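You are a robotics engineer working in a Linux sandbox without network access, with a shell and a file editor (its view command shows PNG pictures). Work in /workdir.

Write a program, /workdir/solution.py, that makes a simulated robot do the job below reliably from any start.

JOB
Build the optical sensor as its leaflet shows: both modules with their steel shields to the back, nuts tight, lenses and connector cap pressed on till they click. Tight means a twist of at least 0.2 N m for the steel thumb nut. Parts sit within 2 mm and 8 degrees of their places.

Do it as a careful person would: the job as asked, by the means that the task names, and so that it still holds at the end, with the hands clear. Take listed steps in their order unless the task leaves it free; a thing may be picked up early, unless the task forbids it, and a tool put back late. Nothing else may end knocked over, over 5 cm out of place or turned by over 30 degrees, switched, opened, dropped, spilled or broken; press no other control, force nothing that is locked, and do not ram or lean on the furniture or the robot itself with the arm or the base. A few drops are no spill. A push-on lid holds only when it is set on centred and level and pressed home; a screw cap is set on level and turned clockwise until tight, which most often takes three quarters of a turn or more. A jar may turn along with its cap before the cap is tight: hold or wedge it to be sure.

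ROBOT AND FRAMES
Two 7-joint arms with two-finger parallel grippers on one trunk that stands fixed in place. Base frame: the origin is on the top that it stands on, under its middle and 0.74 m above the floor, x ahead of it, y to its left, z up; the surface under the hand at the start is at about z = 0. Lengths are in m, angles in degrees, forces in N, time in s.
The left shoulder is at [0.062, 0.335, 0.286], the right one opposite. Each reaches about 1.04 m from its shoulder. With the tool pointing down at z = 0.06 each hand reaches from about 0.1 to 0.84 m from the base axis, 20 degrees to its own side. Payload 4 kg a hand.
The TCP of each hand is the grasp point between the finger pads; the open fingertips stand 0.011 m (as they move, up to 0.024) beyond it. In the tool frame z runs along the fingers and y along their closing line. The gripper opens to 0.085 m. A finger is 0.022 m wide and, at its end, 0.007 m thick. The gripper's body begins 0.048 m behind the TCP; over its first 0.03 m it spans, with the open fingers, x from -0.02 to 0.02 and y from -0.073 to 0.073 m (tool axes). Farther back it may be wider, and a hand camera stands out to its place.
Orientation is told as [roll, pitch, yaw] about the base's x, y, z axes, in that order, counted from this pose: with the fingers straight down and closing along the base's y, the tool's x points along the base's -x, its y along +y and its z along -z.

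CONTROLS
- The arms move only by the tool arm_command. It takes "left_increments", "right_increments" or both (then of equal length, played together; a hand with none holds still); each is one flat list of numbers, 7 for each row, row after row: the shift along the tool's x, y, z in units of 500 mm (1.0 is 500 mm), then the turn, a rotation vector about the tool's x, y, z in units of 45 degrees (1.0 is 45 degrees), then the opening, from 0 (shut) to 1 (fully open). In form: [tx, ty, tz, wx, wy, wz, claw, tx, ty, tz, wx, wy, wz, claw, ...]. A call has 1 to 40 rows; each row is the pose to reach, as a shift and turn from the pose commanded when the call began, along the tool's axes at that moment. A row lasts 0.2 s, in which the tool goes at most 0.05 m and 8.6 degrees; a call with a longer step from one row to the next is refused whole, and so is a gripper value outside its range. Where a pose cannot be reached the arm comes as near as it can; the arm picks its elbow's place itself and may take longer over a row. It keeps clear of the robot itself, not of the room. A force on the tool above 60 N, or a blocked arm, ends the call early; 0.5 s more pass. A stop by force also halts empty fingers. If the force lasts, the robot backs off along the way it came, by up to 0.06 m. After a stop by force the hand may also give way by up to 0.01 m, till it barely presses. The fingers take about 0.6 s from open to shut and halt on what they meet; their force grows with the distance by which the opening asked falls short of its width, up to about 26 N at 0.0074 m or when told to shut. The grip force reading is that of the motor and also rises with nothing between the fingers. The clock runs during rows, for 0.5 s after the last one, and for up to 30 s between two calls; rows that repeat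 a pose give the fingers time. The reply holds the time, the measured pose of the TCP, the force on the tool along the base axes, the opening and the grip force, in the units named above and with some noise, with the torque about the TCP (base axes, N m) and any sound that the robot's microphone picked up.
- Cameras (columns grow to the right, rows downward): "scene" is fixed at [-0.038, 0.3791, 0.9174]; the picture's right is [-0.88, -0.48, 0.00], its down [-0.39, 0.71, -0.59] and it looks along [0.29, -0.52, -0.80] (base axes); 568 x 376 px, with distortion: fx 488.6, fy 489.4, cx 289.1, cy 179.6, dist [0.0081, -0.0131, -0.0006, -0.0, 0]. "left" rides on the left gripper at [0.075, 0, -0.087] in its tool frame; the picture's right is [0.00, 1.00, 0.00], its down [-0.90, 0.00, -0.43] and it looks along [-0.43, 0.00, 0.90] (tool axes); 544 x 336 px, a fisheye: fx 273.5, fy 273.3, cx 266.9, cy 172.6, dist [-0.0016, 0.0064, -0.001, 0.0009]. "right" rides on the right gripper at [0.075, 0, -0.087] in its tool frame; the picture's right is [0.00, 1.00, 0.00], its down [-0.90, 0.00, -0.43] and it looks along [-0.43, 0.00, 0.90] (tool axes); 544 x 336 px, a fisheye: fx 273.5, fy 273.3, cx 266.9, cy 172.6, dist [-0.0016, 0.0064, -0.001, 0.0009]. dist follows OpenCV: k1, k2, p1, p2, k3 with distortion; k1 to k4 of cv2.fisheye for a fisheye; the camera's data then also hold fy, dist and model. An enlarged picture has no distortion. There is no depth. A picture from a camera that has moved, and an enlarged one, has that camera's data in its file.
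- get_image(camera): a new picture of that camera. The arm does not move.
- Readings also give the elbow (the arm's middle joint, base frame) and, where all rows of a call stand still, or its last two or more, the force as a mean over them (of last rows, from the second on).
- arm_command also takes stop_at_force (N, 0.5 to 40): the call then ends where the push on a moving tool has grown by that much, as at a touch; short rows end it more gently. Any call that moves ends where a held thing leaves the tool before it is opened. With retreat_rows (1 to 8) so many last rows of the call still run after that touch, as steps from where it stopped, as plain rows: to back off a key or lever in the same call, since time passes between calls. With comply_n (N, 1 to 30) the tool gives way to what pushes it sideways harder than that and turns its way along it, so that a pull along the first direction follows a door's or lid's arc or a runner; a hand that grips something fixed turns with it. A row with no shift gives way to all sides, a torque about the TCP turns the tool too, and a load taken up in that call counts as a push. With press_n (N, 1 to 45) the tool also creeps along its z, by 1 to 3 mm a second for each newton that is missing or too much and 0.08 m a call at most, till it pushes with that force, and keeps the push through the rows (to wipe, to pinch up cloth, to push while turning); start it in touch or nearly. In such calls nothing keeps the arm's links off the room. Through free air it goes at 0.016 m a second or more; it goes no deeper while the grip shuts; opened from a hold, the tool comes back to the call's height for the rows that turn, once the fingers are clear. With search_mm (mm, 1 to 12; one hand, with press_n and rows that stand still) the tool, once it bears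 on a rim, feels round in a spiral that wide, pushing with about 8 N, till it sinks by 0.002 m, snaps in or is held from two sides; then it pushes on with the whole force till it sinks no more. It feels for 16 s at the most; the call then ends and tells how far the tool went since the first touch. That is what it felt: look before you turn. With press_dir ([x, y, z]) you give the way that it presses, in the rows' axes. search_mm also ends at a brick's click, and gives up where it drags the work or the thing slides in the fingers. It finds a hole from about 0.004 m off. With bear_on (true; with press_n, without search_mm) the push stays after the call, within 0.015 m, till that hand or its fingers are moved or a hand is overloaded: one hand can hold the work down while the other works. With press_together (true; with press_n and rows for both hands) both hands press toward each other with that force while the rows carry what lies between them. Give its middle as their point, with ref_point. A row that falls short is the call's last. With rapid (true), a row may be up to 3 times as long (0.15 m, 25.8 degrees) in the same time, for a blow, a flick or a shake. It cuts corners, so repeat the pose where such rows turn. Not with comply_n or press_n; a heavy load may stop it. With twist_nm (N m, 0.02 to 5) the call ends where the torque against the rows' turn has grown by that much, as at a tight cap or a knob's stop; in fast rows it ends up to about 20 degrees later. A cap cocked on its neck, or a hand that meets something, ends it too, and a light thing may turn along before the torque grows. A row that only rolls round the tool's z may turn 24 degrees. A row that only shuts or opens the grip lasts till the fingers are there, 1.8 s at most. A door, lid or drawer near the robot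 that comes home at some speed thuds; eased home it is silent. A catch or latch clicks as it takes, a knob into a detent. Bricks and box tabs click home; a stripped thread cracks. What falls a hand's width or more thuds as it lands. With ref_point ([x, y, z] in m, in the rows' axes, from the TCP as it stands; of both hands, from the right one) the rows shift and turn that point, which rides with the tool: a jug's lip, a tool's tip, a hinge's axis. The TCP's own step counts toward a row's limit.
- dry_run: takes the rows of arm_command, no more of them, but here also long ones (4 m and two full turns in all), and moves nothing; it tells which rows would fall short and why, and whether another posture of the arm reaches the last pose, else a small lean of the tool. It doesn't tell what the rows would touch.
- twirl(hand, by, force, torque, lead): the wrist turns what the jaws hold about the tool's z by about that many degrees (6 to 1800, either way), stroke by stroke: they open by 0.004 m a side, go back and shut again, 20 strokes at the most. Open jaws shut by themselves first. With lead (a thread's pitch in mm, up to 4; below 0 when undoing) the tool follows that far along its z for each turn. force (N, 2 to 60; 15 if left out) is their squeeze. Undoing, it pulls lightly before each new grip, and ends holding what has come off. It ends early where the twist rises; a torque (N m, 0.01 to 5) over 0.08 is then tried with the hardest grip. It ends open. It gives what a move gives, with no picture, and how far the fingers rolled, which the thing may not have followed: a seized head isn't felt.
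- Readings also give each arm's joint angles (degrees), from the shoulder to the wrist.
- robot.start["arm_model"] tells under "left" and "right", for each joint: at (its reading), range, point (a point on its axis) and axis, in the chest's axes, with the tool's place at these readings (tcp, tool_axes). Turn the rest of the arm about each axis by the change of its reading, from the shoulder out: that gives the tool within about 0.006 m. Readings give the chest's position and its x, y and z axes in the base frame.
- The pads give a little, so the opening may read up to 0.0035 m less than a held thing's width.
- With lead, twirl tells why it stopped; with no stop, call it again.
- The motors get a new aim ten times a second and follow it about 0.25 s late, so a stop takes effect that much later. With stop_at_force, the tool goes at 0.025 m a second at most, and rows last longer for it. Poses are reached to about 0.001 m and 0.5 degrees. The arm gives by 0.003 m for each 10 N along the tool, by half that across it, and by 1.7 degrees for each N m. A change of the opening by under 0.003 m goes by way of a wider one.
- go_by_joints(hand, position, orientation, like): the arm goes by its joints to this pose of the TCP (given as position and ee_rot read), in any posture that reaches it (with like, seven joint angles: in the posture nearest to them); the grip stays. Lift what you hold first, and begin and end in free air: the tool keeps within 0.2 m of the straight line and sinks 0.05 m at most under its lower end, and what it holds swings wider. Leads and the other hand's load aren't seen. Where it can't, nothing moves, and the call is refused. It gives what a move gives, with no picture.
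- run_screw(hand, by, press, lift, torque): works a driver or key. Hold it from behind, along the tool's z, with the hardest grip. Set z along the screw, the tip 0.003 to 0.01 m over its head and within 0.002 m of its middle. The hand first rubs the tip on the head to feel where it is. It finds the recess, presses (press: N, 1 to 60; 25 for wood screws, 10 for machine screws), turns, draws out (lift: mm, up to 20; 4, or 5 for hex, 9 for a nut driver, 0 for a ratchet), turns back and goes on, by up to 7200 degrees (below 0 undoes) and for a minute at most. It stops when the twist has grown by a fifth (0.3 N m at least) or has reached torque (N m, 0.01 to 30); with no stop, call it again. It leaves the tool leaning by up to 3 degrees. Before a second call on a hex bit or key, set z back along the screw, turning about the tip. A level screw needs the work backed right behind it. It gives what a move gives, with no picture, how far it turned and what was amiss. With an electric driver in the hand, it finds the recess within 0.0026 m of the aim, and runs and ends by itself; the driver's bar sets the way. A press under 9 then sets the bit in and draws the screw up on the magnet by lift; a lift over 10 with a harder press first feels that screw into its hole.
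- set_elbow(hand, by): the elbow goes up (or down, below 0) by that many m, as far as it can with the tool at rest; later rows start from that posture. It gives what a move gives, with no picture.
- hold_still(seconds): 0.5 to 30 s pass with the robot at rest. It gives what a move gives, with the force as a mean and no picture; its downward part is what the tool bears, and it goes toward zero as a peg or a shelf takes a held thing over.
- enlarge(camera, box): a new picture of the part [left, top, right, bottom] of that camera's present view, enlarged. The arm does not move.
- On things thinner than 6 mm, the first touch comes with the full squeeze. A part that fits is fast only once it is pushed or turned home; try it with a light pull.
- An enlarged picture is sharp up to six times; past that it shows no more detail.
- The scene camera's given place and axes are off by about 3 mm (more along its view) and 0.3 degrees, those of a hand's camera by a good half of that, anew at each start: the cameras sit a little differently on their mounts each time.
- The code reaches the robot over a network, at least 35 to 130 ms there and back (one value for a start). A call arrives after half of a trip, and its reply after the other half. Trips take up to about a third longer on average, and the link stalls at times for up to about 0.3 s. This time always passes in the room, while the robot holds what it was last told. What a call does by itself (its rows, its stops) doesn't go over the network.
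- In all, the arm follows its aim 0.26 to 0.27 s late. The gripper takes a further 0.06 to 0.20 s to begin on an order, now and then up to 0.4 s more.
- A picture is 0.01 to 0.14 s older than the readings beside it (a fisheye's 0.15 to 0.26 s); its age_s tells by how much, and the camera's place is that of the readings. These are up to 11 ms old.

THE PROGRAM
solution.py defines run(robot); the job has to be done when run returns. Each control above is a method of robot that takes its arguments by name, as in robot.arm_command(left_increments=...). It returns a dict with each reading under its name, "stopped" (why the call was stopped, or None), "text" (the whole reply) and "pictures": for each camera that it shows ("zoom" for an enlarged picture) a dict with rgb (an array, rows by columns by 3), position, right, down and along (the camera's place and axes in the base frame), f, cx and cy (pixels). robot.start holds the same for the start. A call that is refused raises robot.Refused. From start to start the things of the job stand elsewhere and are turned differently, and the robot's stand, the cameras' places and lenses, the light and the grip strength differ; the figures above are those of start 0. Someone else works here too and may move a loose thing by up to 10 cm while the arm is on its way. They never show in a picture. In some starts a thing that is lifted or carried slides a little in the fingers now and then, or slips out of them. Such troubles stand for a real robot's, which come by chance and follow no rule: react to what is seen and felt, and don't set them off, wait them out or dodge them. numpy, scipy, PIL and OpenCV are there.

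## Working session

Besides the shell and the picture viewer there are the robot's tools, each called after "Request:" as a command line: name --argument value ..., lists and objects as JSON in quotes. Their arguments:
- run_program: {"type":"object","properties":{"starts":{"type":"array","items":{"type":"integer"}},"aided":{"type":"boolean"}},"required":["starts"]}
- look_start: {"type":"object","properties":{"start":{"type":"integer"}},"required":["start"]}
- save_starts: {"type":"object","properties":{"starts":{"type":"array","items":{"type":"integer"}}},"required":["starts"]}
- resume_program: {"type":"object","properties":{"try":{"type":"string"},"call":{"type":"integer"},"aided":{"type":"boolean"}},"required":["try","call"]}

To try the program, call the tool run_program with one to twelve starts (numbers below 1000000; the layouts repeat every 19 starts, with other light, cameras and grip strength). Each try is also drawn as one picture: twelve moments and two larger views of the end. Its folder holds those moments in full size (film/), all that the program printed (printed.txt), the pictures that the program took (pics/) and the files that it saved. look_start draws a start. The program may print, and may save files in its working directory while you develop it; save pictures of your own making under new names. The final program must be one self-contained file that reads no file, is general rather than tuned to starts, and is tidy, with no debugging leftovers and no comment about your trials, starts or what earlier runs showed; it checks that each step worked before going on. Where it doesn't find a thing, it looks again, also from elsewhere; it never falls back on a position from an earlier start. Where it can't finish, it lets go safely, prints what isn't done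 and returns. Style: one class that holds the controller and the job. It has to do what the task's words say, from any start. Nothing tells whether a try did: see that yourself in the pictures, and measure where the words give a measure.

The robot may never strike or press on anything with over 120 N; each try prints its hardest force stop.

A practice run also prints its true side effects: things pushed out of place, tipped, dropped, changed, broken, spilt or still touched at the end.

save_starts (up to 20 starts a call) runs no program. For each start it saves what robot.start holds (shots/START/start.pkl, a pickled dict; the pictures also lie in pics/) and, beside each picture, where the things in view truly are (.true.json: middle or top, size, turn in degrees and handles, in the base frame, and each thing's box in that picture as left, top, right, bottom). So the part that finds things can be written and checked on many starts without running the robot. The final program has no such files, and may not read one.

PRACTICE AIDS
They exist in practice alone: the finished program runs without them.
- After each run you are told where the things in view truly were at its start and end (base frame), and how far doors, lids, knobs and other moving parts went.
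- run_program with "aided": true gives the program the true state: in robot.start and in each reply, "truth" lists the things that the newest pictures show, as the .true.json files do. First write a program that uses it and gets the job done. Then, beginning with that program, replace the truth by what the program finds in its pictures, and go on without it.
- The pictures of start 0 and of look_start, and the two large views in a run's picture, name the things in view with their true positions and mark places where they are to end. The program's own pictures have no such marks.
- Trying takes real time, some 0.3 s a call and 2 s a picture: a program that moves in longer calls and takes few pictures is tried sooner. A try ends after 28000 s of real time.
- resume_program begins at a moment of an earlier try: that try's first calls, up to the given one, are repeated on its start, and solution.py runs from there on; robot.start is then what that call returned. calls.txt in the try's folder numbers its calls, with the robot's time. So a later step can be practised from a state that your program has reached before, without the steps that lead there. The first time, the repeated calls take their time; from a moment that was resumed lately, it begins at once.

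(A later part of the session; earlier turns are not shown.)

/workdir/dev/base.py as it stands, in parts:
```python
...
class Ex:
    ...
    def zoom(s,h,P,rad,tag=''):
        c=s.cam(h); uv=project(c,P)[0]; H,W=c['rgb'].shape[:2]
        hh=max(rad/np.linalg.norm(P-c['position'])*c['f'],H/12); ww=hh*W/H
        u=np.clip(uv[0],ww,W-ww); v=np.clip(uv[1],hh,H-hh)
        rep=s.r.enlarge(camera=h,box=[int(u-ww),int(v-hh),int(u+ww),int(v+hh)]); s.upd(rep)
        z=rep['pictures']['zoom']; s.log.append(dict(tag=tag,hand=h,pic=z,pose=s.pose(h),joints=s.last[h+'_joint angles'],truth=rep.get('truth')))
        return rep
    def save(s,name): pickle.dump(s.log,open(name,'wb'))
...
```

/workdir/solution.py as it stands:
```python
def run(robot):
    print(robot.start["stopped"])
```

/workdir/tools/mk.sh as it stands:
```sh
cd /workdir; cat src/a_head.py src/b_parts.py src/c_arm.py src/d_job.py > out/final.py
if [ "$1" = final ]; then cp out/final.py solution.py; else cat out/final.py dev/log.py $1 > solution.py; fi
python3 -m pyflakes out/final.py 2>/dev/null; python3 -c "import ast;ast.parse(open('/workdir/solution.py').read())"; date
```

Request:
resume_program --try "033_start91" --call 133

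```text
start 91: the program ran to its end; ended at 280 s after 0 calls; force stops 0; side effects: none; picture: runs/037_start91/film.png
truly, at the start (base frame, m): sensor base middle [0.44, 0.08, 0.028], turned 70.0 degrees; orange gasket middle [0.449, 0.398, 0.013], turned -72.0 degrees; circuit board middle [0.24, 0.501, 0.006], turned -128.0 degrees; light baffle middle [0.317, -0.098, 0.009], turned 44.0 degrees; sensor hood middle [0.118, 0.005, 0.015], turned -123.0 degrees; red emitter module middle [0.455, 0.297, 0.005], turned 5.0 degrees; yellow receiver module middle [0.197, 0.286, 0.005], turned 48.0 degrees; red lens barrel middle [0.393, -0.153, 0.009], turned -46.0 degrees; steel thumb nut middle [0.473, -0.094, 0.008], turned 47.0 degrees; yellow lens barrel middle [0.453, -0.202, 0.009], turned 3.0 degrees; steel thumb nut middle [0.197, 0.108, 0.008], turned 0.0 degrees; connector cap middle [0.292, -0.052, 0.009], turned -99.0 degrees; sensor leaflet middle [0.63, 0.156, 0.133], turned -91.0 degrees; gasket rest middle [0.449, 0.398, 0.005], turned -72.0 degrees
truly, at the end (base frame, m): sensor base middle [0.44, 0.08, 0.028], turned 70.0 degrees; orange gasket middle [0.434, 0.062, 0.011], turned -110.0 degrees; circuit board middle [0.28, 0.3, 0.006], turned -60.0 degrees; light baffle middle [0.317, -0.098, 0.009], turned 44.0 degrees; sensor hood middle [0.118, 0.005, 0.015], turned -123.0 degrees; red emitter module middle [0.455, 0.297, 0.005], turned 5.0 degrees; yellow receiver module middle [0.197, 0.286, 0.005], turned 48.0 degrees; red lens barrel middle [0.393, -0.153, 0.009], turned -46.0 degrees; steel thumb nut middle [0.473, -0.094, 0.008], turned 47.0 degrees; yellow lens barrel middle [0.453, -0.202, 0.009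], turned 3.0 degrees; steel thumb nut middle [0.197, 0.108, 0.008], turned 0.0 degrees; connector cap middle [0.292, -0.052, 0.009], turned -99.0 degrees; gasket rest middle [0.449, 0.398, 0.005], turned -72.0 degrees; sensor leaflet middle [0.63, 0.156, 0.133], turned -91.0 degrees
None
```

Request:
resume_program --try "033_start91" --call 281

```text
start 91: the program ran to its end; ended at 605 s after 0 calls; force stops 0; side effects: none; picture: runs/038_start91/film.png
truly, at the start (base frame, m): sensor base middle [0.44, 0.08, 0.028], turned 70.0 degrees; orange gasket middle [0.449, 0.398, 0.013], turned -72.0 degrees; circuit board middle [0.24, 0.501, 0.006], turned -128.0 degrees; light baffle middle [0.317, -0.098, 0.009], turned 44.0 degrees; sensor hood middle [0.118, 0.005, 0.015], turned -123.0 degrees; red emitter module middle [0.455, 0.297, 0.005], turned 5.0 degrees; yellow receiver module middle [0.197, 0.286, 0.005], turned 48.0 degrees; red lens barrel middle [0.393, -0.153, 0.009], turned -46.0 degrees; steel thumb nut middle [0.473, -0.094, 0.008], turned 47.0 degrees; yellow lens barrel middle [0.453, -0.202, 0.009], turned 3.0 degrees; steel thumb nut middle [0.197, 0.108, 0.008], turned 0.0 degrees; connector cap middle [0.292, -0.052, 0.009], turned -99.0 degrees; sensor leaflet middle [0.63, 0.156, 0.133], turned -91.0 degrees; gasket rest middle [0.449, 0.398, 0.005], turned -72.0 degrees
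truly, at the end (base frame, m): sensor base middle [0.44, 0.08, 0.028], turned 70.0 degrees; orange gasket middle [0.434, 0.062, 0.011], turned -110.0 degrees; circuit board middle [0.428, -0.284, 0.006], turned -29.0 degrees; light baffle middle [0.317, -0.098, 0.009], turned 44.0 degrees; sensor hood middle [0.118, 0.005, 0.015], turned -123.0 degrees; red emitter module middle [0.455, 0.297, 0.005], turned 5.0 degrees; yellow receiver module middle [0.197, 0.286, 0.005], turned 48.0 degrees; red lens barrel middle [0.393, -0.153, 0.009], turned -46.0 degrees; steel thumb nut middle [0.473, -0.094, 0.008], turned 47.0 degrees; yellow lens barrel middle [0.453, -0.202, 0.009], turned 3.0 degrees; steel thumb nut middle [0.197, 0.108, 0.008], turned 0.0 degrees; connector cap middle [0.292, -0.052, 0.009], turned -99.0 degrees; sensor leaflet middle [0.63, 0.156, 0.133], turned -91.0 degrees; gasket rest middle [0.449, 0.398, 0.005], turned -72.0 degrees
None
```

Request:
resume_program --try "033_start91" --call 502

```text
start 91: the program ran to its end; ended at 1023 s after 0 calls; force stops 0; side effects: none; picture: runs/039_start91/film.png
truly, at the start (base frame, m): sensor base middle [0.44, 0.08, 0.028], turned 70.0 degrees; orange gasket middle [0.449, 0.398, 0.013], turned -72.0 degrees; circuit board middle [0.24, 0.501, 0.006], turned -128.0 degrees; light baffle middle [0.317, -0.098, 0.009], turned 44.0 degrees; sensor hood middle [0.118, 0.005, 0.015], turned -123.0 degrees; red emitter module middle [0.455, 0.297, 0.005], turned 5.0 degrees; yellow receiver module middle [0.197, 0.286, 0.005], turned 48.0 degrees; red lens barrel middle [0.393, -0.153, 0.009], turned -46.0 degrees; steel thumb nut middle [0.473, -0.094, 0.008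], turned 47.0 degrees; yellow lens barrel middle [0.453, -0.202, 0.009], turned 3.0 degrees; steel thumb nut middle [0.197, 0.108, 0.008], turned 0.0 degrees; connector cap middle [0.292, -0.052, 0.009], turned -99.0 degrees; sensor leaflet middle [0.63, 0.156, 0.133], turned -91.0 degrees; gasket rest middle [0.449, 0.398, 0.005], turned -72.0 degrees
truly, at the end (base frame, m): sensor base middle [0.44, 0.08, 0.028], turned 70.0 degrees; orange gasket middle [0.434, 0.062, 0.011], turned -110.0 degrees; circuit board middle [0.428, -0.284, 0.006], turned -29.0 degrees; light baffle middle [0.433, 0.062, 0.021], turned 69.0 degrees; sensor hood middle [0.345, 0.094, 0.015], turned 70.0 degrees; red emitter module middle [0.428, 0.044, 0.017], turned 68.0 degrees; yellow receiver module middle [0.431, 0.08, 0.017], turned -110.0 degrees; red lens barrel middle [0.393, -0.153, 0.009], turned -46.0 degrees; steel thumb nut middle [0.473, -0.094, 0.008], turned 47.0 degrees; yellow lens barrel middle [0.453, -0.202, 0.009], turned 3.0 degrees; steel thumb nut middle [0.197, 0.108, 0.008], turned 0.0 degrees; connector cap middle [0.292, -0.052, 0.009], turned -99.0 degrees
None
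```

```bash
cd /workdir; sh tools/mk.sh final; cmp solution.py out/clean_033.py && echo restored
python3 - <<'E'
import glob
for d in sorted(glob.glob('/workdir/runs/033_*')):
    L=[l.split() for l in open(d+'/calls.txt')]
    t=[float(l[1]) for l in L]
    print(d[-8:],[ (int(L[i][0]),round(t[i]-t[i-1])) for i in range(1,len(L)) if L[i][3]=='twirl'])
E
grep -h "twi" runs/034_start91/log.txt | cut -c1-220
echo; echo "logged tries with a 60 N stop:"; grep -l -i "above 60\|60 N\|blocked" runs/0[23]*/log.txt; grep -h -o "stopped[^;]*" runs/0[23]*/log.txt | sed 's/in row [0-9]*//; s/left/X/; s/right/X/' | cut -c1-90 | sort | uniq -c | sort -rn | head -20
```

```text
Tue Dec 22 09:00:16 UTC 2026
restored
start112 [(299, 62), (300, 72), (301, 63), (302, 12), (329, 62), (330, 72), (331, 69)]
_start82 [(293, 62), (294, 72), (295, 61), (296, 89), (325, 62), (326, 72), (327, 60)]
_start83 [(476, 62), (477, 59), (478, 62), (749, 62), (750, 72), (751, 52)]
_start84 [(255, 61), (256, 72), (257, 61), (286, 62), (287, 72), (288, 61)]
_start85 [(356, 63), (357, 71), (358, 48), (385, 61), (386, 59), (387, 64)]
_start86 [(297, 63), (298, 72), (299, 50), (326, 63), (327, 72), (328, 49)]
_start89 [(281, 61), (282, 72), (283, 63), (284, 68), (285, 12), (312, 61), (313, 72), (314, 52)]
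_start90 [(401, 63), (402, 70), (403, 47), (452, 63), (453, 70), (454, 48)]
_start91 [(548, 62), (549, 72), (550, 50), (577, 62), (578, 73), (579, 62)]
_start92 [(235, 62), (236, 59), (237, 62), (264, 62), (265, 72), (266, 62)]
_start94 [(295, 62), (296, 73), (297, 50), (343, 62), (344, 72), (345, 51)]
_start95 [(291, 62), (292, 72), (293, 50), (339, 62), (340, 73), (341, 49)]
  598 #308    . twi l {'by': 900, 'torque': 0.3} [415.8  13.   73.8] F [0.5, 0.5, 0.2] w37.1 g0   900.0
  657 #309    . twi l {'by': 900, 'torque': 0.3} [415.2  12.3  72.6] F [-0.7, 0.5, -0.2] w37.1 g0   740.0
  712 #310    . twi l {'by': 900, 'torque': 0.3} [415.2  12.4  71.6] F [0.5, 0.4, -0.4] w36.4 g0  the twist at the wrist rose to the torque asked for 522.0
  807 #338    . twi l {'by': 900, 'torque': 0.3} [450.6 110.4  74.8] F [0.8, 0.9, 0.7] w37.6 g0   850.0
  879 #339    . twi l {'by': 900, 'torque': 0.3} [450.8 109.8  71.3] F [0.3, 0.2, 0.4] w35.9 g0   900.0
  942 #340    . twi l {'by': 900, 'torque': 0.3} [450.4 110.   70.5] F [-0.7, -0.6, 0.3] w36.7 g0   479.0
  954 #341    . twi l {'by': 900, 'torque': 0.3} [450.5 110.1  70.4] F [0.2, -0.5, -0.7] w37.2 g0  the twist at the wrist rose to the torque asked for 1.0

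logged tries with a 60 N stop:
runs/021_start20/log.txt
runs/023_start9/log.txt
   1345 stopped  (X hand): the force on the tool changed by as much as was asked
     22 stopped: the twist at the wrist rose to the torque asked for
     18 stopped (X hand): the held thing X the tool
     12 stopped (X hand): the held thing left the tool
     12 stopped  (X hand): the held thing left the tool
     12 stopped  (X hand): the held thing X the tool
      1 stopped: stopped (X hand): the held thing X the tool
```

```bash
cd /workdir; grep -i -B5 -A2 "above 60\|60 N\|blocked" runs/021_start20/log.txt runs/023_start9/log.txt | cut -c1-260 | head -50; echo; grep -h "twi " runs/03[0-2]*/log.txt | grep -v "rose to the torque" | sed 's/.* g[0-9]* *//' | sed 's/[0-9.]*$//' | sort | uniq -c
```

```text
runs/021_start20/log.txt-chest position: [0.0001, 0.0, 0.286]
runs/021_start20/log.txt-chest axes: [[1.0, 0.0, 0.0], [0.0, 1.0, 0.0], [0.0, 0.0, 1.0]]
runs/021_start20/log.txt-fingers rolled: 22.0
runs/021_start20/log.txt-strokes: 2
runs/021_start20/log.txt-stopped: the twist at the wrist rose to the torque asked for
runs/021_start20/log.txt:  912 #360 NOTE recheck 22.0 the twist at the wrist rose to the torque asked for
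runs/021_start20/log.txt-  913 #361    . arm l  [285.9   5.3  81.7] F [-0.4, -0.3, -0.6] w38.3 g0  
runs/021_start20/log.txt-  914 #362    . arm l  [285.9   5.1  95.9] F [0.1, 0.6, 0.0] w38.3 g0  
--
runs/023_start9/log.txt- 1011 #453    . go_ l  [ 253.4 -154.    95.8] F [-0.4, 1.2, 0.7] w25.7 g33  
runs/023_start9/log.txt- 1012 #455 spot base v143 s=0.93 moved [ 0.1 -0.4 -0.1] T[ 0.6 -0.1  0.  -0.2] tilt 0
runs/023_start9/log.txt- 1013 #457 seat yellow module v144 s=0.55 moved [0.  0.2 0.2] T[ 0.7  0.1  0.  -0. ] tilt 0
runs/023_start9/log.txt- 1015 #458    . arm l  [ 251.4 -193.5   96.3] F [-0.6, -0.6, -0.1] w25.7 g33  
runs/023_start9/log.txt- 1016 #460 grip yellow module v145 s=0.97 [ 0.8 -0.  -0.3] [-0.  -1.1  0. ] T[-0.2  0.4 -0.2  0.1] tilt 0
runs/023_start9/log.txt: 1016 #460 NOTE drop yellow module beside
runs/023_start9/log.txt- 1017 #461    . arm l  [ 241.5 -187.6   96.6] F [0.0, 0.3, -0.6] w25.7 g32  
runs/023_start9/log.txt- 1019 #462    . arm l  [ 241.  -187.7   96.3] F [-0.3, 0.6, 0.7] w30.1 g0  

    141 
      1 it turns too hard, or the strokes slip, at about 0.27 N m 
```

```bash
cd /workdir; python3 - <<'E'
from PIL import Image
import glob
ds=sorted(glob.glob('runs/033_*'),key=lambda d:int(d.split('start')[1]))
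o=Image.new('RGB',(4*400,3*300))
from PIL import ImageDraw
for i,d in enumerate(ds):
    z=sorted(glob.glob(d+'/pics/*zoom.png'),key=lambda p:int(p.split('/')[-1].split('_')[0]))[-1]
    m=Image.open(z).convert('RGB'); m.thumbnail((400,300)); ImageDraw.Draw(m).text((4,4),d[9:]+' '+z.split('/')[-1],fill='yellow')
    o.paste(m,((i%4)*400,(i//4)*300))
o.save('out/ends033.png')
E
```

```text
(no output)
```

View /workdir/out/ends033.png

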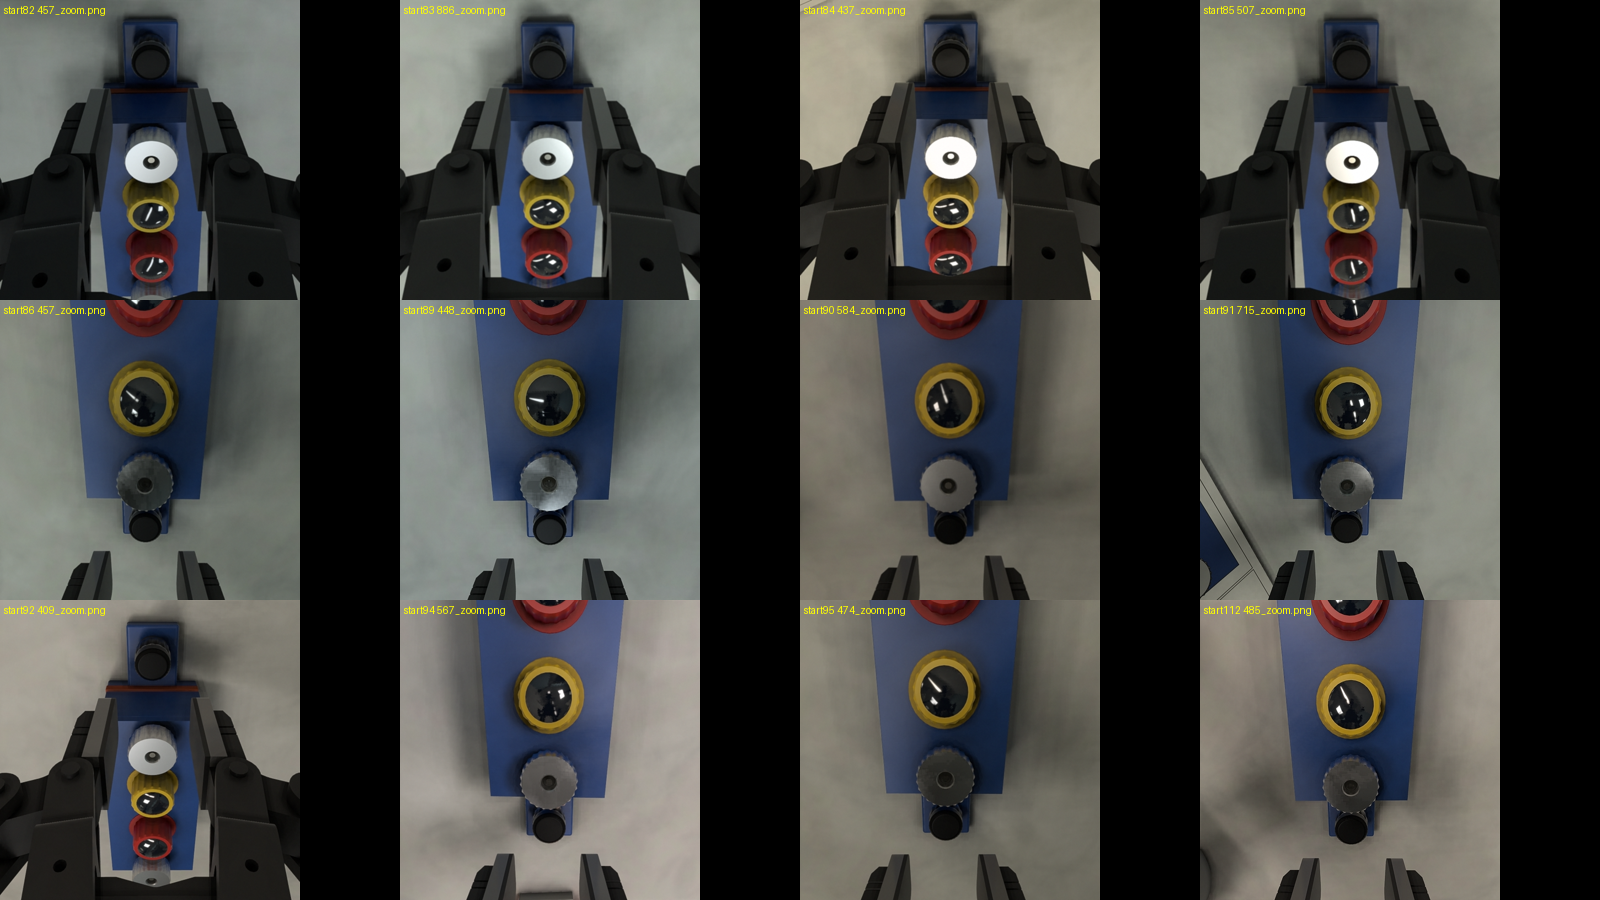

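Request:
run_program --starts '[96,97,98,99,100,106,107,110,102,131]'

```text
start 96: the program ran to its end; ended at 1046 s after 448 calls; force stops 0; side effects: none; picture: runs/040_start96/film.png
truly, at the start (base frame, m): sensor base middle [0.163, -0.03, 0.028], turned 156.0 degrees; orange gasket middle [0.278, 0.145, 0.013], turned -80.0 degrees; circuit board middle [0.102, 0.163, 0.006], turned -133.0 degrees; light baffle middle [0.39, 0.026, 0.009], turned 67.0 degrees; sensor hood middle [0.325, -0.204, 0.015], turned 157.0 degrees; red emitter module middle [0.144, 0.264, 0.005], turned -50.0 degrees; yellow receiver module middle [0.151, 0.09, 0.005], turned -82.0 degrees; red lens barrel middle [0.123, -0.138, 0.009], turned -87.0 degrees; steel thumb nut middle [0.317, -0.076, 0.008], turned 72.0 degrees; yellow lens barrel middle [0.204, -0.287, 0.009], turned -99.0 degrees; steel thumb nut middle [0.203, -0.227, 0.008], turned -48.0 degrees; connector cap middle [0.248, -0.435, 0.009], turned 122.0 degrees; sensor leaflet middle [0.533, -0.083, 0.133], turned -90.0 degrees; gasket rest middle [0.278, 0.145, 0.005], turned -80.0 degrees
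truly, at the end (base frame, m): sensor base middle [0.223, -0.031, 0.028], turned -150.0 degrees; orange gasket middle [0.24, -0.021, 0.01], turned -150.0 degrees; circuit board middle [0.24, -0.021, 0.018], turned -150.0 degrees; light baffle middle [0.24, -0.02, 0.029], turned 30.0 degrees; sensor hood middle [0.24, -0.02, 0.028], turned -149.0 degrees; red emitter module middle [0.256, -0.011, 0.025], turned -150.0 degrees; yellow receiver module middle [0.224, -0.03, 0.025], turned -150.0 degrees; red lens barrel middle [0.257, -0.011, 0.048], turned -92.0 degrees; steel thumb nut middle [0.285, 0.005, 0.05], turned 39.0 degrees; yellow lens barrel middle [0.224, -0.03, 0.048], turned -30.0 degrees; steel thumb nut middle [0.195, -0.048, 0.05], turned -105.0 degrees; connector cap middle [0.164, -0.066, 0.021], turned 64.0 degrees
Setback: the baffle has moved
The sensor is built.

start 97: the program ran to its end; ended at 1049 s after 419 calls; force stops 0; side effects: none; picture: runs/040_start97/film.png
truly, at the start (base frame, m): sensor base middle [0.378, -0.415, 0.028], turned -45.0 degrees; orange gasket middle [0.46, 0.096, 0.013], turned -117.0 degrees; circuit board middle [0.169, 0.014, 0.006], turned 93.0 degrees; light baffle middle [0.379, -0.064, 0.009], turned 54.0 degrees; sensor hood middle [0.456, -0.199, 0.015], turned 111.0 degrees; red emitter module middle [0.353, -0.147, 0.005], turned -162.0 degrees; yellow receiver module middle [0.115, 0.233, 0.005], turned 162.0 degrees; red lens barrel middle [0.164, -0.283, 0.009], turned 69.0 degrees; steel thumb nut middle [0.242, -0.544, 0.008], turned -68.0 degrees; yellow lens barrel middle [0.185, -0.234, 0.009], turned 145.0 degrees; steel thumb nut middle [0.309, -0.218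, 0.008], turned 15.0 degrees; connector cap middle [0.459, -0.07, 0.009], turned 149.0 degrees; sensor leaflet middle [0.635, -0.103, 0.133], turned -90.0 degrees; gasket rest middle [0.46, 0.096, 0.005], turned -117.0 degrees
truly, at the end (base frame, m): sensor base middle [0.375, -0.415, 0.028], turned -46.0 degrees; orange gasket middle [0.361, -0.401, 0.01], turned 134.0 degrees; circuit board middle [0.361, -0.401, 0.018], turned -46.0 degrees; light baffle middle [0.361, -0.401, 0.029], turned -46.0 degrees; sensor hood middle [0.36, -0.4, 0.028], turned -46.0 degrees; red emitter module middle [0.348, -0.387, 0.025], turned -47.0 degrees; yellow receiver module middle [0.374, -0.414, 0.025], turned -46.0 degrees; red lens barrel middle [0.347, -0.387, 0.048], turned -3.0 degrees; steel thumb nut middle [0.397, -0.438, 0.05], turned -49.0 degrees; yellow lens barrel middle [0.373, -0.414, 0.048], turned 137.0 degrees; steel thumb nut middle [0.325, -0.363, 0.05], turned -92.0 degrees; connector cap middle [0.422, -0.464, 0.021], turned 133.0 degrees
The sensor is built.

start 98: the program ran to its end; ended at 1277 s after 515 calls; force stops 0; side effects: none; picture: runs/040_start98/film.png
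truly, at the start (base frame, m): sensor base middle [0.41, -0.082, 0.028], turned -79.0 degrees; orange gasket middle [0.307, 0.185, 0.013], turned -75.0 degrees; circuit board middle [0.171, 0.236, 0.006], turned -83.0 degrees; light baffle middle [0.306, 0.088, 0.009], turned 120.0 degrees; sensor hood middle [0.265, -0.274, 0.015], turned 31.0 degrees; red emitter module middle [0.315, 0.351, 0.005], turned 51.0 degrees; yellow receiver module middle [0.116, 0.08, 0.005], turned -179.0 degrees; red lens barrel middle [0.3, 0.015, 0.009], turned 169.0 degrees; steel thumb nut middle [0.354, -0.479, 0.008], turned 10.0 degrees; yellow lens barrel middle [0.296, -0.402, 0.009], turned -82.0 degrees; steel thumb nut middle [0.252, -0.375, 0.008], turned -4.0 degrees; connector cap middle [0.245, -0.027, 0.009], turned 63.0 degrees; sensor leaflet middle [0.587, 0.027, 0.133], turned -90.0 degrees; gasket rest middle [0.307, 0.185, 0.005], turned -75.0 degrees
truly, at the end (base frame, m): sensor base middle [0.411, -0.082, 0.028], turned -80.0 degrees; orange gasket middle [0.407, -0.063, 0.01], turned -80.0 degrees; circuit board middle [0.407, -0.063, 0.018], turned -80.0 degrees; light baffle middle [0.407, -0.062, 0.029], turned 100.0 degrees; sensor hood middle [0.408, -0.063, 0.028], turned -80.0 degrees; red emitter module middle [0.404, -0.044, 0.025], turned -80.0 degrees; yellow receiver module middle [0.41, -0.081, 0.025], turned -80.0 degrees; red lens barrel middle [0.405, -0.044, 0.048], turned 141.0 degrees; steel thumb nut middle [0.399, -0.011, 0.05], turned -7.0 degrees; yellow lens barrel middle [0.411, -0.081, 0.048], turned -53.0 degrees; steel thumb nut middle [0.416, -0.114, 0.05], turned -15.0 degrees; connector cap middle [0.422, -0.149,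 0.021], turned 91.0 degrees
Setback: the board isn't where it was
Setback: the board has left the fingers
The sensor is built.

start 99: the program ran to its end; ended at 991 s after 414 calls; force stops 0; side effects: none; picture: runs/040_start99/film.png
truly, at the start (base frame, m): sensor base middle [0.429, -0.176, 0.028], turned 119.0 degrees; orange gasket middle [0.396, 0.025, 0.013], turned -90.0 degrees; circuit board middle [0.481, 0.097, 0.006], turned -109.0 degrees; light baffle middle [0.307, 0.131, 0.009], turned 58.0 degrees; sensor hood middle [0.112, -0.152, 0.015], turned 41.0 degrees; red emitter module middle [0.223, -0.102, 0.005], turned 122.0 degrees; yellow receiver module middle [0.117, 0.105, 0.005], turned 83.0 degrees; red lens barrel middle [0.506, -0.42, 0.009], turned -173.0 degrees; steel thumb nut middle [0.405, -0.466, 0.008], turned -112.0 degrees; yellow lens barrel middle [0.24, -0.3, 0.009], turned 83.0 degrees; steel thumb nut middle [0.27, -0.243, 0.008], turned -96.0 degrees; connector cap middle [0.269, -0.148, 0.009], turned -122.0 degrees; gasket rest middle [0.396, 0.025, 0.005], turned -90.0 degrees; sensor leaflet middle [0.632, -0.149, 0.133], turned -90.0 degrees
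truly, at the end (base frame, m): sensor base middle [0.428, -0.177, 0.028], turned 118.0 degrees; orange gasket middle [0.438, -0.195, 0.01], turned -62.0 degrees; circuit board middle [0.438, -0.195, 0.018], turned 119.0 degrees; light baffle middle [0.438, -0.195, 0.029], turned -62.0 degrees; sensor hood middle [0.437, -0.195, 0.028], turned 119.0 degrees; red emitter module middle [0.447, -0.211, 0.025], turned 119.0 degrees; yellow receiver module middle [0.428, -0.178, 0.025], turned 118.0 degrees; red lens barrel middle [0.447, -0.212, 0.048], turned -131.0 degrees; steel thumb nut middle [0.413, -0.149, 0.05], turned -121.0 degrees; yellow lens barrel middle [0.428, -0.179, 0.048], turned 111.0 degrees; steel thumb nut middle [0.462, -0.24, 0.05], turned -102.0 degrees; connector cap middle [0.396, -0.117, 0.021], turned -109.0 degrees
Setback: the board isn't where it was
The sensor is built.

start 100: the program ran to its end; ended at 1058 s after 430 calls; force stops 0; side effects: none; picture: runs/040_start100/film.png
truly, at the start (base frame, m): sensor base middle [0.419, -0.191, 0.028], turned 177.0 degrees; orange gasket middle [0.398, 0.018, 0.013], turned -55.0 degrees; circuit board middle [0.514, 0.147, 0.006], turned -144.0 degrees; light baffle middle [0.375, -0.105, 0.009], turned 46.0 degrees; sensor hood middle [0.198, -0.355, 0.015], turned 74.0 degrees; red emitter module middle [0.153, 0.087, 0.005], turned 38.0 degrees; yellow receiver module middle [0.239, 0.14, 0.005], turned 148.0 degrees; red lens barrel middle [0.315, -0.274, 0.009], turned -106.0 degrees; steel thumb nut middle [0.495, -0.11, 0.008], turned -152.0 degrees; yellow lens barrel middle [0.431, -0.296, 0.009], turned -151.0 degrees; steel thumb nut middle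 [0.388, -0.542, 0.008], turned -2.0 degrees; connector cap middle [0.375, -0.274, 0.009], turned 155.0 degrees; sensor leaflet middle [0.63, -0.157, 0.133], turned -88.0 degrees; gasket rest middle [0.398, 0.018, 0.005], turned -55.0 degrees
truly, at the end (base frame, m): sensor base middle [0.419, -0.189, 0.028], turned 176.0 degrees; orange gasket middle [0.439, -0.191, 0.01], turned -4.0 degrees; circuit board middle [0.439, -0.19, 0.018], turned 176.0 degrees; light baffle middle [0.438, -0.19, 0.029], turned -4.0 degrees; sensor hood middle [0.438, -0.191, 0.028], turned 176.0 degrees; red emitter module middle [0.457, -0.192, 0.025], turned 176.0 degrees; yellow receiver module middle [0.419, -0.189, 0.025], turned 176.0 degrees; red lens barrel middle [0.457, -0.192, 0.048], turned -89.0 degrees; steel thumb nut middle [0.491, -0.194, 0.05], turned -159.0 degrees; yellow lens barrel middle [0.419, -0.19, 0.048], turned -140.0 degrees; steel thumb nut middle [0.387, -0.187, 0.05], turned 17.0 degrees; connector cap middle [0.351, -0.184, 0.021], turned 172.0 degrees
Setback: the second nut isn't where it was
The sensor is built.

start 106: the program ran to its end; ended at 945 s after 392 calls; force stops 0; side effects: none; picture: runs/040_start106/film.png
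truly, at the start (base frame, m): sensor base middle [0.433, -0.163, 0.028], turned -2.0 degrees; orange gasket middle [0.419, 0.057, 0.013], turned -90.0 degrees; circuit board middle [0.376, -0.064, 0.006], turned 62.0 degrees; light baffle middle [0.426, 0.213, 0.009], turned -57.0 degrees; sensor hood middle [0.304, -0.496, 0.015], turned 18.0 degrees; red emitter module middle [0.343, -0.258, 0.005], turned -122.0 degrees; yellow receiver module middle [0.274, 0.196, 0.005], turned 148.0 degrees; red lens barrel middle [0.412, -0.314, 0.009], turned 165.0 degrees; steel thumb nut middle [0.386, -0.408, 0.008], turned -122.0 degrees; yellow lens barrel middle [0.243, -0.374, 0.009], turned 166.0 degrees; steel thumb nut middle [0.351, 0.019, 0.008], turned -7.0 degrees; connector cap middle [0.309, -0.317, 0.009], turned 52.0 degrees; sensor leaflet middle [0.632, -0.149, 0.133], turned -90.0 degrees; gasket rest middle [0.419, 0.057, 0.005], turned -90.0 degrees
truly, at the end (base frame, m): sensor base middle [0.433, -0.164, 0.028], turned -2.0 degrees; orange gasket middle [0.414, -0.162, 0.01], turned 178.0 degrees; circuit board middle [0.414, -0.163, 0.018], turned -2.0 degrees; light baffle middle [0.413, -0.163, 0.029], turned -2.0 degrees; sensor hood middle [0.414, -0.162, 0.028], turned -2.0 degrees; red emitter module middle [0.394, -0.162, 0.025], turned -2.0 degrees; yellow receiver module middle [0.433, -0.164, 0.025], turned -2.0 degrees; red lens barrel middle [0.395, -0.162, 0.048], turned -169.0 degrees; steel thumb nut middle [0.466, -0.165, 0.05], turned -130.0 degrees; yellow lens barrel middle [0.433, -0.163, 0.048], turned -132.0 degrees; steel thumb nut middle [0.362, -0.161, 0.05], turned -62.0 degrees; connector cap middle [0.502, -0.166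, 0.021], turned 43.0 degrees
The sensor is built.

start 107: the program ran to its end; ended at 1072 s after 446 calls; force stops 0; side effects: none; picture: runs/040_start107/film.png
truly, at the start (base frame, m): sensor base middle [0.367, -0.169, 0.028], turned -148.0 degrees; orange gasket middle [0.368, 0.155, 0.013], turned -100.0 degrees; circuit board middle [0.199, -0.176, 0.006], turned 154.0 degrees; light baffle middle [0.18, 0.236, 0.009], turned -60.0 degrees; sensor hood middle [0.389, -0.474, 0.015], turned 116.0 degrees; red emitter module middle [0.319, -0.07, 0.005], turned -168.0 degrees; yellow receiver module middle [0.359, -0.021, 0.005], turned -139.0 degrees; red lens barrel middle [0.225, -0.272, 0.009], turned 152.0 degrees; steel thumb nut middle [0.421, -0.339, 0.008], turned 136.0 degrees; yellow lens barrel middle [0.502, -0.28, 0.009], turned -128.0 degrees; steel thumb nut middle [0.264, -0.328, 0.008], turned 177.0 degrees; connector cap middle [0.304, -0.272, 0.009], turned 92.0 degrees; sensor leaflet middle [0.579, 0.004, 0.133], turned -92.0 degrees; gasket rest middle [0.368, 0.155, 0.005], turned -100.0 degrees
truly, at the end (base frame, m): sensor base middle [0.366, -0.166, 0.028], turned -151.0 degrees; orange gasket middle [0.382, -0.157, 0.01], turned -151.0 degrees; circuit board middle [0.383, -0.157, 0.018], turned -151.0 degrees; light baffle middle [0.383, -0.158, 0.029], turned -151.0 degrees; sensor hood middle [0.383, -0.157, 0.028], turned -151.0 degrees; red emitter module middle [0.399, -0.148, 0.025], turned -150.0 degrees; yellow receiver module middle [0.366, -0.167, 0.025], turned -151.0 degrees; red lens barrel middle [0.4, -0.148, 0.048], turned 152.0 degrees; steel thumb nut middle [0.337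, -0.182, 0.05], turned 128.0 degrees; yellow lens barrel middle [0.366, -0.166, 0.048], turned -92.0 degrees; steel thumb nut middle [0.428, -0.131, 0.05], turned 140.0 degrees; connector cap middle [0.306, -0.2, 0.021], turned 77.0 degrees
Setback: the board has left the fingers
Setback: the yellow lens isn't where it was
The sensor is built.

start 110: the program ran to its end; ended at 1281 s after 520 calls; force stops 0; side effects: none; picture: runs/040_start110/film.png
truly, at the start (base frame, m): sensor base middle [0.44, 0.08, 0.028], turned 70.0 degrees; orange gasket middle [0.449, 0.398, 0.013], turned -72.0 degrees; circuit board middle [0.24, 0.502, 0.006], turned -128.0 degrees; light baffle middle [0.317, -0.098, 0.009], turned 44.0 degrees; sensor hood middle [0.118, 0.005, 0.015], turned -123.0 degrees; red emitter module middle [0.455, 0.297, 0.005], turned 5.0 degrees; yellow receiver module middle [0.196, 0.286, 0.005], turned 48.0 degrees; red lens barrel middle [0.393, -0.153, 0.009], turned -46.0 degrees; steel thumb nut middle [0.473, -0.094, 0.008], turned 47.0 degrees; yellow lens barrel middle [0.453, -0.201, 0.009], turned 3.0 degrees; steel thumb nut middle [0.197, 0.108, 0.008], turned 0.0 degrees; connector cap middle [0.292, -0.052, 0.009], turned -99.0 degrees; sensor leaflet middle [0.63, 0.156, 0.133], turned -91.0 degrees; gasket rest middle [0.449, 0.398, 0.005], turned -72.0 degrees
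truly, at the end (base frame, m): sensor base middle [0.439, 0.08, 0.028], turned 70.0 degrees; orange gasket middle [0.432, 0.062, 0.01], turned -111.0 degrees; circuit board middle [0.432, 0.061, 0.018], turned 69.0 degrees; light baffle middle [0.433, 0.062, 0.029], turned 69.0 degrees; sensor hood middle [0.433, 0.061, 0.028], turned 69.0 degrees; red emitter module middle [0.426, 0.044, 0.025], turned 69.0 degrees; yellow receiver module middle [0.439, 0.079, 0.025], turned 69.0 degrees; red lens barrel middle [0.426, 0.043, 0.048], turned -32.0 degrees; steel thumb nut middle [0.45, 0.11, 0.05], turned 20.0 degrees; yellow lens barrel middle [0.44, 0.079, 0.048], turned 27.0 degrees; steel thumb nut middle [0.414, 0.013, 0.05], turned 30.0 degrees; connector cap middle [0.463, 0.144, 0.021], turned -73.0 degrees
Setback: the gasket has left the fingers
Setback: the board has left the fingers
Setback: the hood has left the fingers
The sensor is built.

start 102: the program ran to its end; ended at 1276 s after 531 calls; force stops 0; side effects: none; picture: runs/040_start102/film.png
truly, at the start (base frame, m): sensor base middle [0.234, 0.059, 0.028], turned -32.0 degrees; orange gasket middle [0.319, 0.214, 0.013], turned -88.0 degrees; circuit board middle [0.164, 0.309, 0.006], turned -154.0 degrees; light baffle middle [0.277, 0.345, 0.009], turned 112.0 degrees; sensor hood middle [0.295, -0.366, 0.015], turned 28.0 degrees; red emitter module middle [0.19, 0.183, 0.005], turned -168.0 degrees; yellow receiver module middle [0.427, 0.25, 0.005], turned 170.0 degrees; red lens barrel middle [0.278, -0.213, 0.009], turned 15.0 degrees; steel thumb nut middle [0.181, -0.323, 0.008], turned -173.0 degrees; yellow lens barrel middle [0.249, -0.105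, 0.009], turned -9.0 degrees; steel thumb nut middle [0.205, -0.454, 0.008], turned 121.0 degrees; connector cap middle [0.386, -0.276, 0.009], turned 164.0 degrees; sensor leaflet middle [0.524, -0.002, 0.133], turned -91.0 degrees; gasket rest middle [0.319, 0.214, 0.005], turned -88.0 degrees
truly, at the end (base frame, m): sensor base middle [0.234, 0.06, 0.028], turned -37.0 degrees; orange gasket middle [0.218, 0.073, 0.01], turned -37.0 degrees; circuit board middle [0.219, 0.072, 0.018], turned -37.0 degrees; light baffle middle [0.219, 0.073, 0.029], turned 143.0 degrees; sensor hood middle [0.219, 0.072, 0.028], turned -37.0 degrees; red emitter module middle [0.203, 0.084, 0.025], turned -37.0 degrees; yellow receiver module middle [0.233, 0.061, 0.025], turned -37.0 degrees; red lens barrel middle [0.204, 0.083, 0.048], turned 0.0 degrees; steel thumb nut middle [0.26, 0.041, 0.05], turned 120.0 degrees; yellow lens barrel middle [0.234, 0.06, 0.048], turned 5.0 degrees; steel thumb nut middle [0.177, 0.103, 0.05], turned 15.0 degrees; connector cap middle [0.289, 0.019, 0.021], turned 110.0 degrees
Setback: the fingers didn't close on the yellow module as they should
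The sensor is built.

start 131: the program ran to its end; ended at 1187 s after 478 calls; force stops 0; side effects: none; picture: runs/040_start131/film.png
truly, at the start (base frame, m): sensor base middle [0.183, 0.019, 0.028], turned 24.0 degrees; orange gasket middle [0.34, 0.056, 0.013], turned -67.0 degrees; circuit board middle [-0.005, 0.147, 0.006], turned 29.0 degrees; light baffle middle [0.125, 0.183, 0.009], turned 113.0 degrees; sensor hood middle [0.305, -0.216, 0.015], turned -74.0 degrees; red emitter module middle [0.124, 0.109, 0.005], turned 88.0 degrees; yellow receiver module middle [0.259, 0.185, 0.005], turned -154.0 degrees; red lens barrel middle [0.237, -0.085, 0.009], turned 154.0 degrees; steel thumb nut middle [0.307, -0.107, 0.008], turned 63.0 degrees; yellow lens barrel middle [-0.007, -0.27, 0.009], turned -13.0 degrees; steel thumb nut middle [0.353, -0.117, 0.008], turned -170.0 degrees; connector cap middle [0.218, -0.335, 0.009], turned -60.0 degrees; sensor leaflet middle [0.532, -0.049, 0.133], turned -90.0 degrees; gasket rest middle [0.34, 0.056, 0.005], turned -67.0 degrees
truly, at the end (base frame, m): sensor base middle [0.191, 0.025, 0.028], turned -122.0 degrees; orange gasket middle [0.201, 0.042, 0.01], turned -122.0 degrees; light baffle middle [0.202, 0.041, 0.029], turned 59.0 degrees; sensor hood middle [0.202, 0.041, 0.028], turned -122.0 degrees; red emitter module middle [0.212, 0.058, 0.025], turned -122.0 degrees; yellow receiver module middle [0.192, 0.025, 0.025], turned -122.0 degrees; red lens barrel middle [0.212, 0.057, 0.048], turned 174.0 degrees; steel thumb nut middle [0.229, 0.085, 0.05], turned 57.0 degrees; yellow lens barrel middle [0.192, 0.025, 0.048], turned 51.0 degrees; steel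 thumb nut middle [0.174, -0.003, 0.05], turned 118.0 degrees; connector cap middle [0.155, -0.033, 0.021], turned 2.0 degrees
Setback: the second nut isn't where it was
The sensor is built.
```

```bash
cd /workdir; cmp solution.py out/clean_033.py && cmp solution.py runs/040_start96/solution.py && echo "final file = the one tried"; sed -n 1,25p solution.py
python3 - <<'E'
import glob
from PIL import Image, ImageDraw
slips=0; tries=0
for d in sorted(glob.glob('runs/033_*')+glob.glob('runs/040_*')):
    L=[l.split() for l in open(d+'/calls.txt')]
    groups=[]; prev=None
    for l in L:
        if l[3]=='twirl':
            if prev!='twirl': groups.append(0)
            groups[-1]+=1
        prev=l[3]
    p=open(d+'/printed.txt').read(); n=p.count('left the fingers')+p.count('left the tool'); slips+=n; tries+=n>0
    print(d[5:],'twirl calls per nut',groups,'drops',n,p.strip().splitlines()[-1])
print(slips,tries)
ds=sorted(glob.glob('runs/040_*'),key=lambda d:int(d.split('start')[1]))
o=Image.new('RGB',(5*300,2*300))
for i,d in enumerate(ds):
    z=sorted(glob.glob(d+'/pics/*zoom.png'),key=lambda p:int(p.split('/')[-1].split('_')[0]))[-1]
    m=Image.open(z).convert('RGB'); m.thumbnail((300,300)); ImageDraw.Draw(m).text((4,4),d[9:],fill='yellow')
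    o.paste(m,((i%5)*300,(i//5)*300))
o.save('out/ends040.png')
E
```

```text
final file = the one tried
"""Builds the optical sensor as its leaflet shows.

The hand cameras find the parts by fitting their outlines to the pictures' edges. Each part is then carried to the
base on a way that is clear of all that is known, measured in the fingers, set in by feel and checked: lenses and cap
by their click, nuts by their twist, and all in a picture. A part that slips or is moved is looked for, set upright
if need be, and tried again.
"""
import itertools
from types import SimpleNamespace

import cv2
import numpy as np
from scipy.sparse.csgraph import dijkstra
from scipy.spatial.transform import Rotation

MM = 0.001


# ---------------------------------------------------------------- geometry

def shift(x=0.0, y=0.0, z=0.0):
    pose = np.eye(4)
    pose[:3, 3] = x, y, z
    return pose

033_start112 twirl calls per nut [4, 3] drops 0 The sensor is built.
033_start82 twirl calls per nut [4, 3] drops 0 The sensor is built.
033_start83 twirl calls per nut [3, 3] drops 3 The sensor is built.
033_start84 twirl calls per nut [3, 3] drops 0 The sensor is built.
033_start85 twirl calls per nut [3, 3] drops 0 The sensor is built.
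033_start86 twirl calls per nut [3, 3] drops 0 The sensor is built.
033_start89 twirl calls per nut [5, 3] drops 0 The sensor is built.
033_start90 twirl calls per nut [3, 3] drops 1 The sensor is built.
033_start91 twirl calls per nut [3, 3] drops 3 The sensor is built.
033_start92 twirl calls per nut [3, 3] drops 0 The sensor is built.
033_start94 twirl calls per nut [3, 3] drops 0 The sensor is built.
033_start95 twirl calls per nut [3, 3] drops 0 The sensor is built.
040_start100 twirl calls per nut [3, 3] drops 0 The sensor is built.
040_start102 twirl calls per nut [3, 3] drops 0 The sensor is built.
040_start106 twirl calls per nut [3, 3] drops 0 The sensor is built.
040_start107 twirl calls per nut [3, 3] drops 1 The sensor is built.
040_start110 twirl calls per nut [3, 3] drops 3 The sensor is built.
040_start131 twirl calls per nut [3, 3] drops 0 The sensor is built.
040_start96 twirl calls per nut [3, 3] drops 0 The sensor is built.
040_start97 twirl calls per nut [3, 3] drops 0 The sensor is built.
040_start98 twirl calls per nut [3, 3] drops 1 The sensor is built.
040_start99 twirl calls per nut [3, 3] drops 0 The sensor is built.
12 6
```

View /workdir/out/ends040.png

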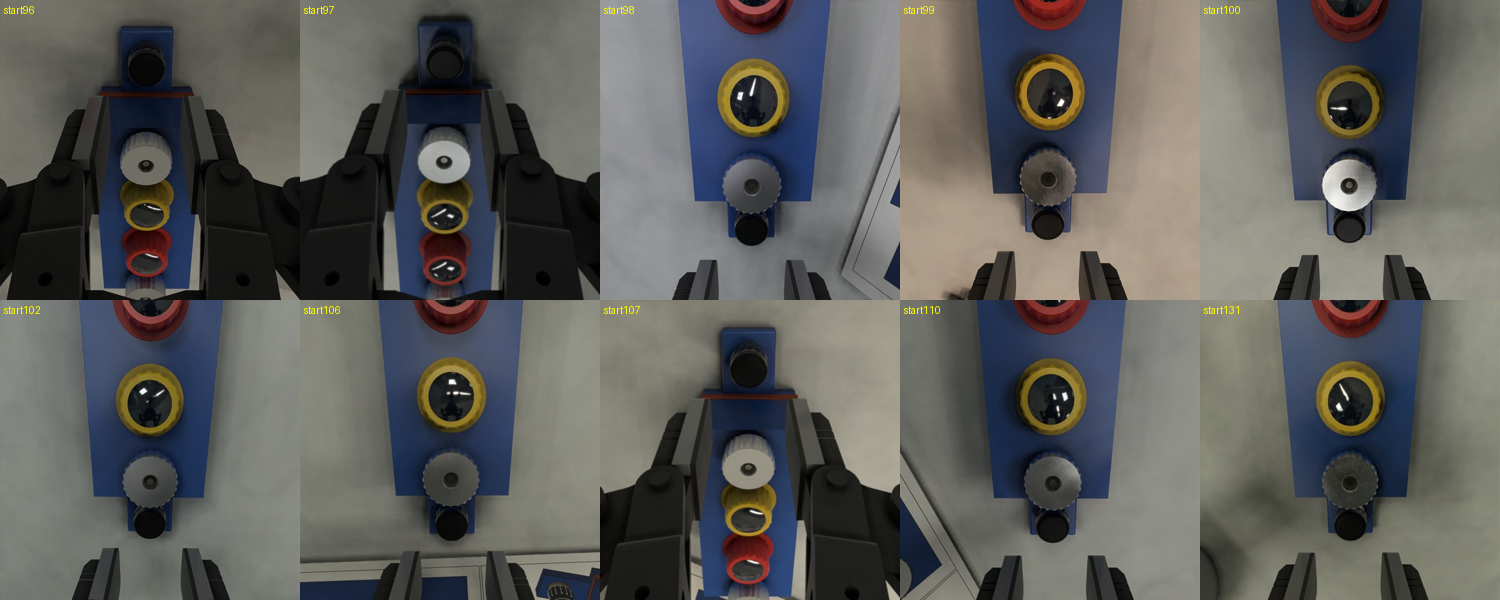

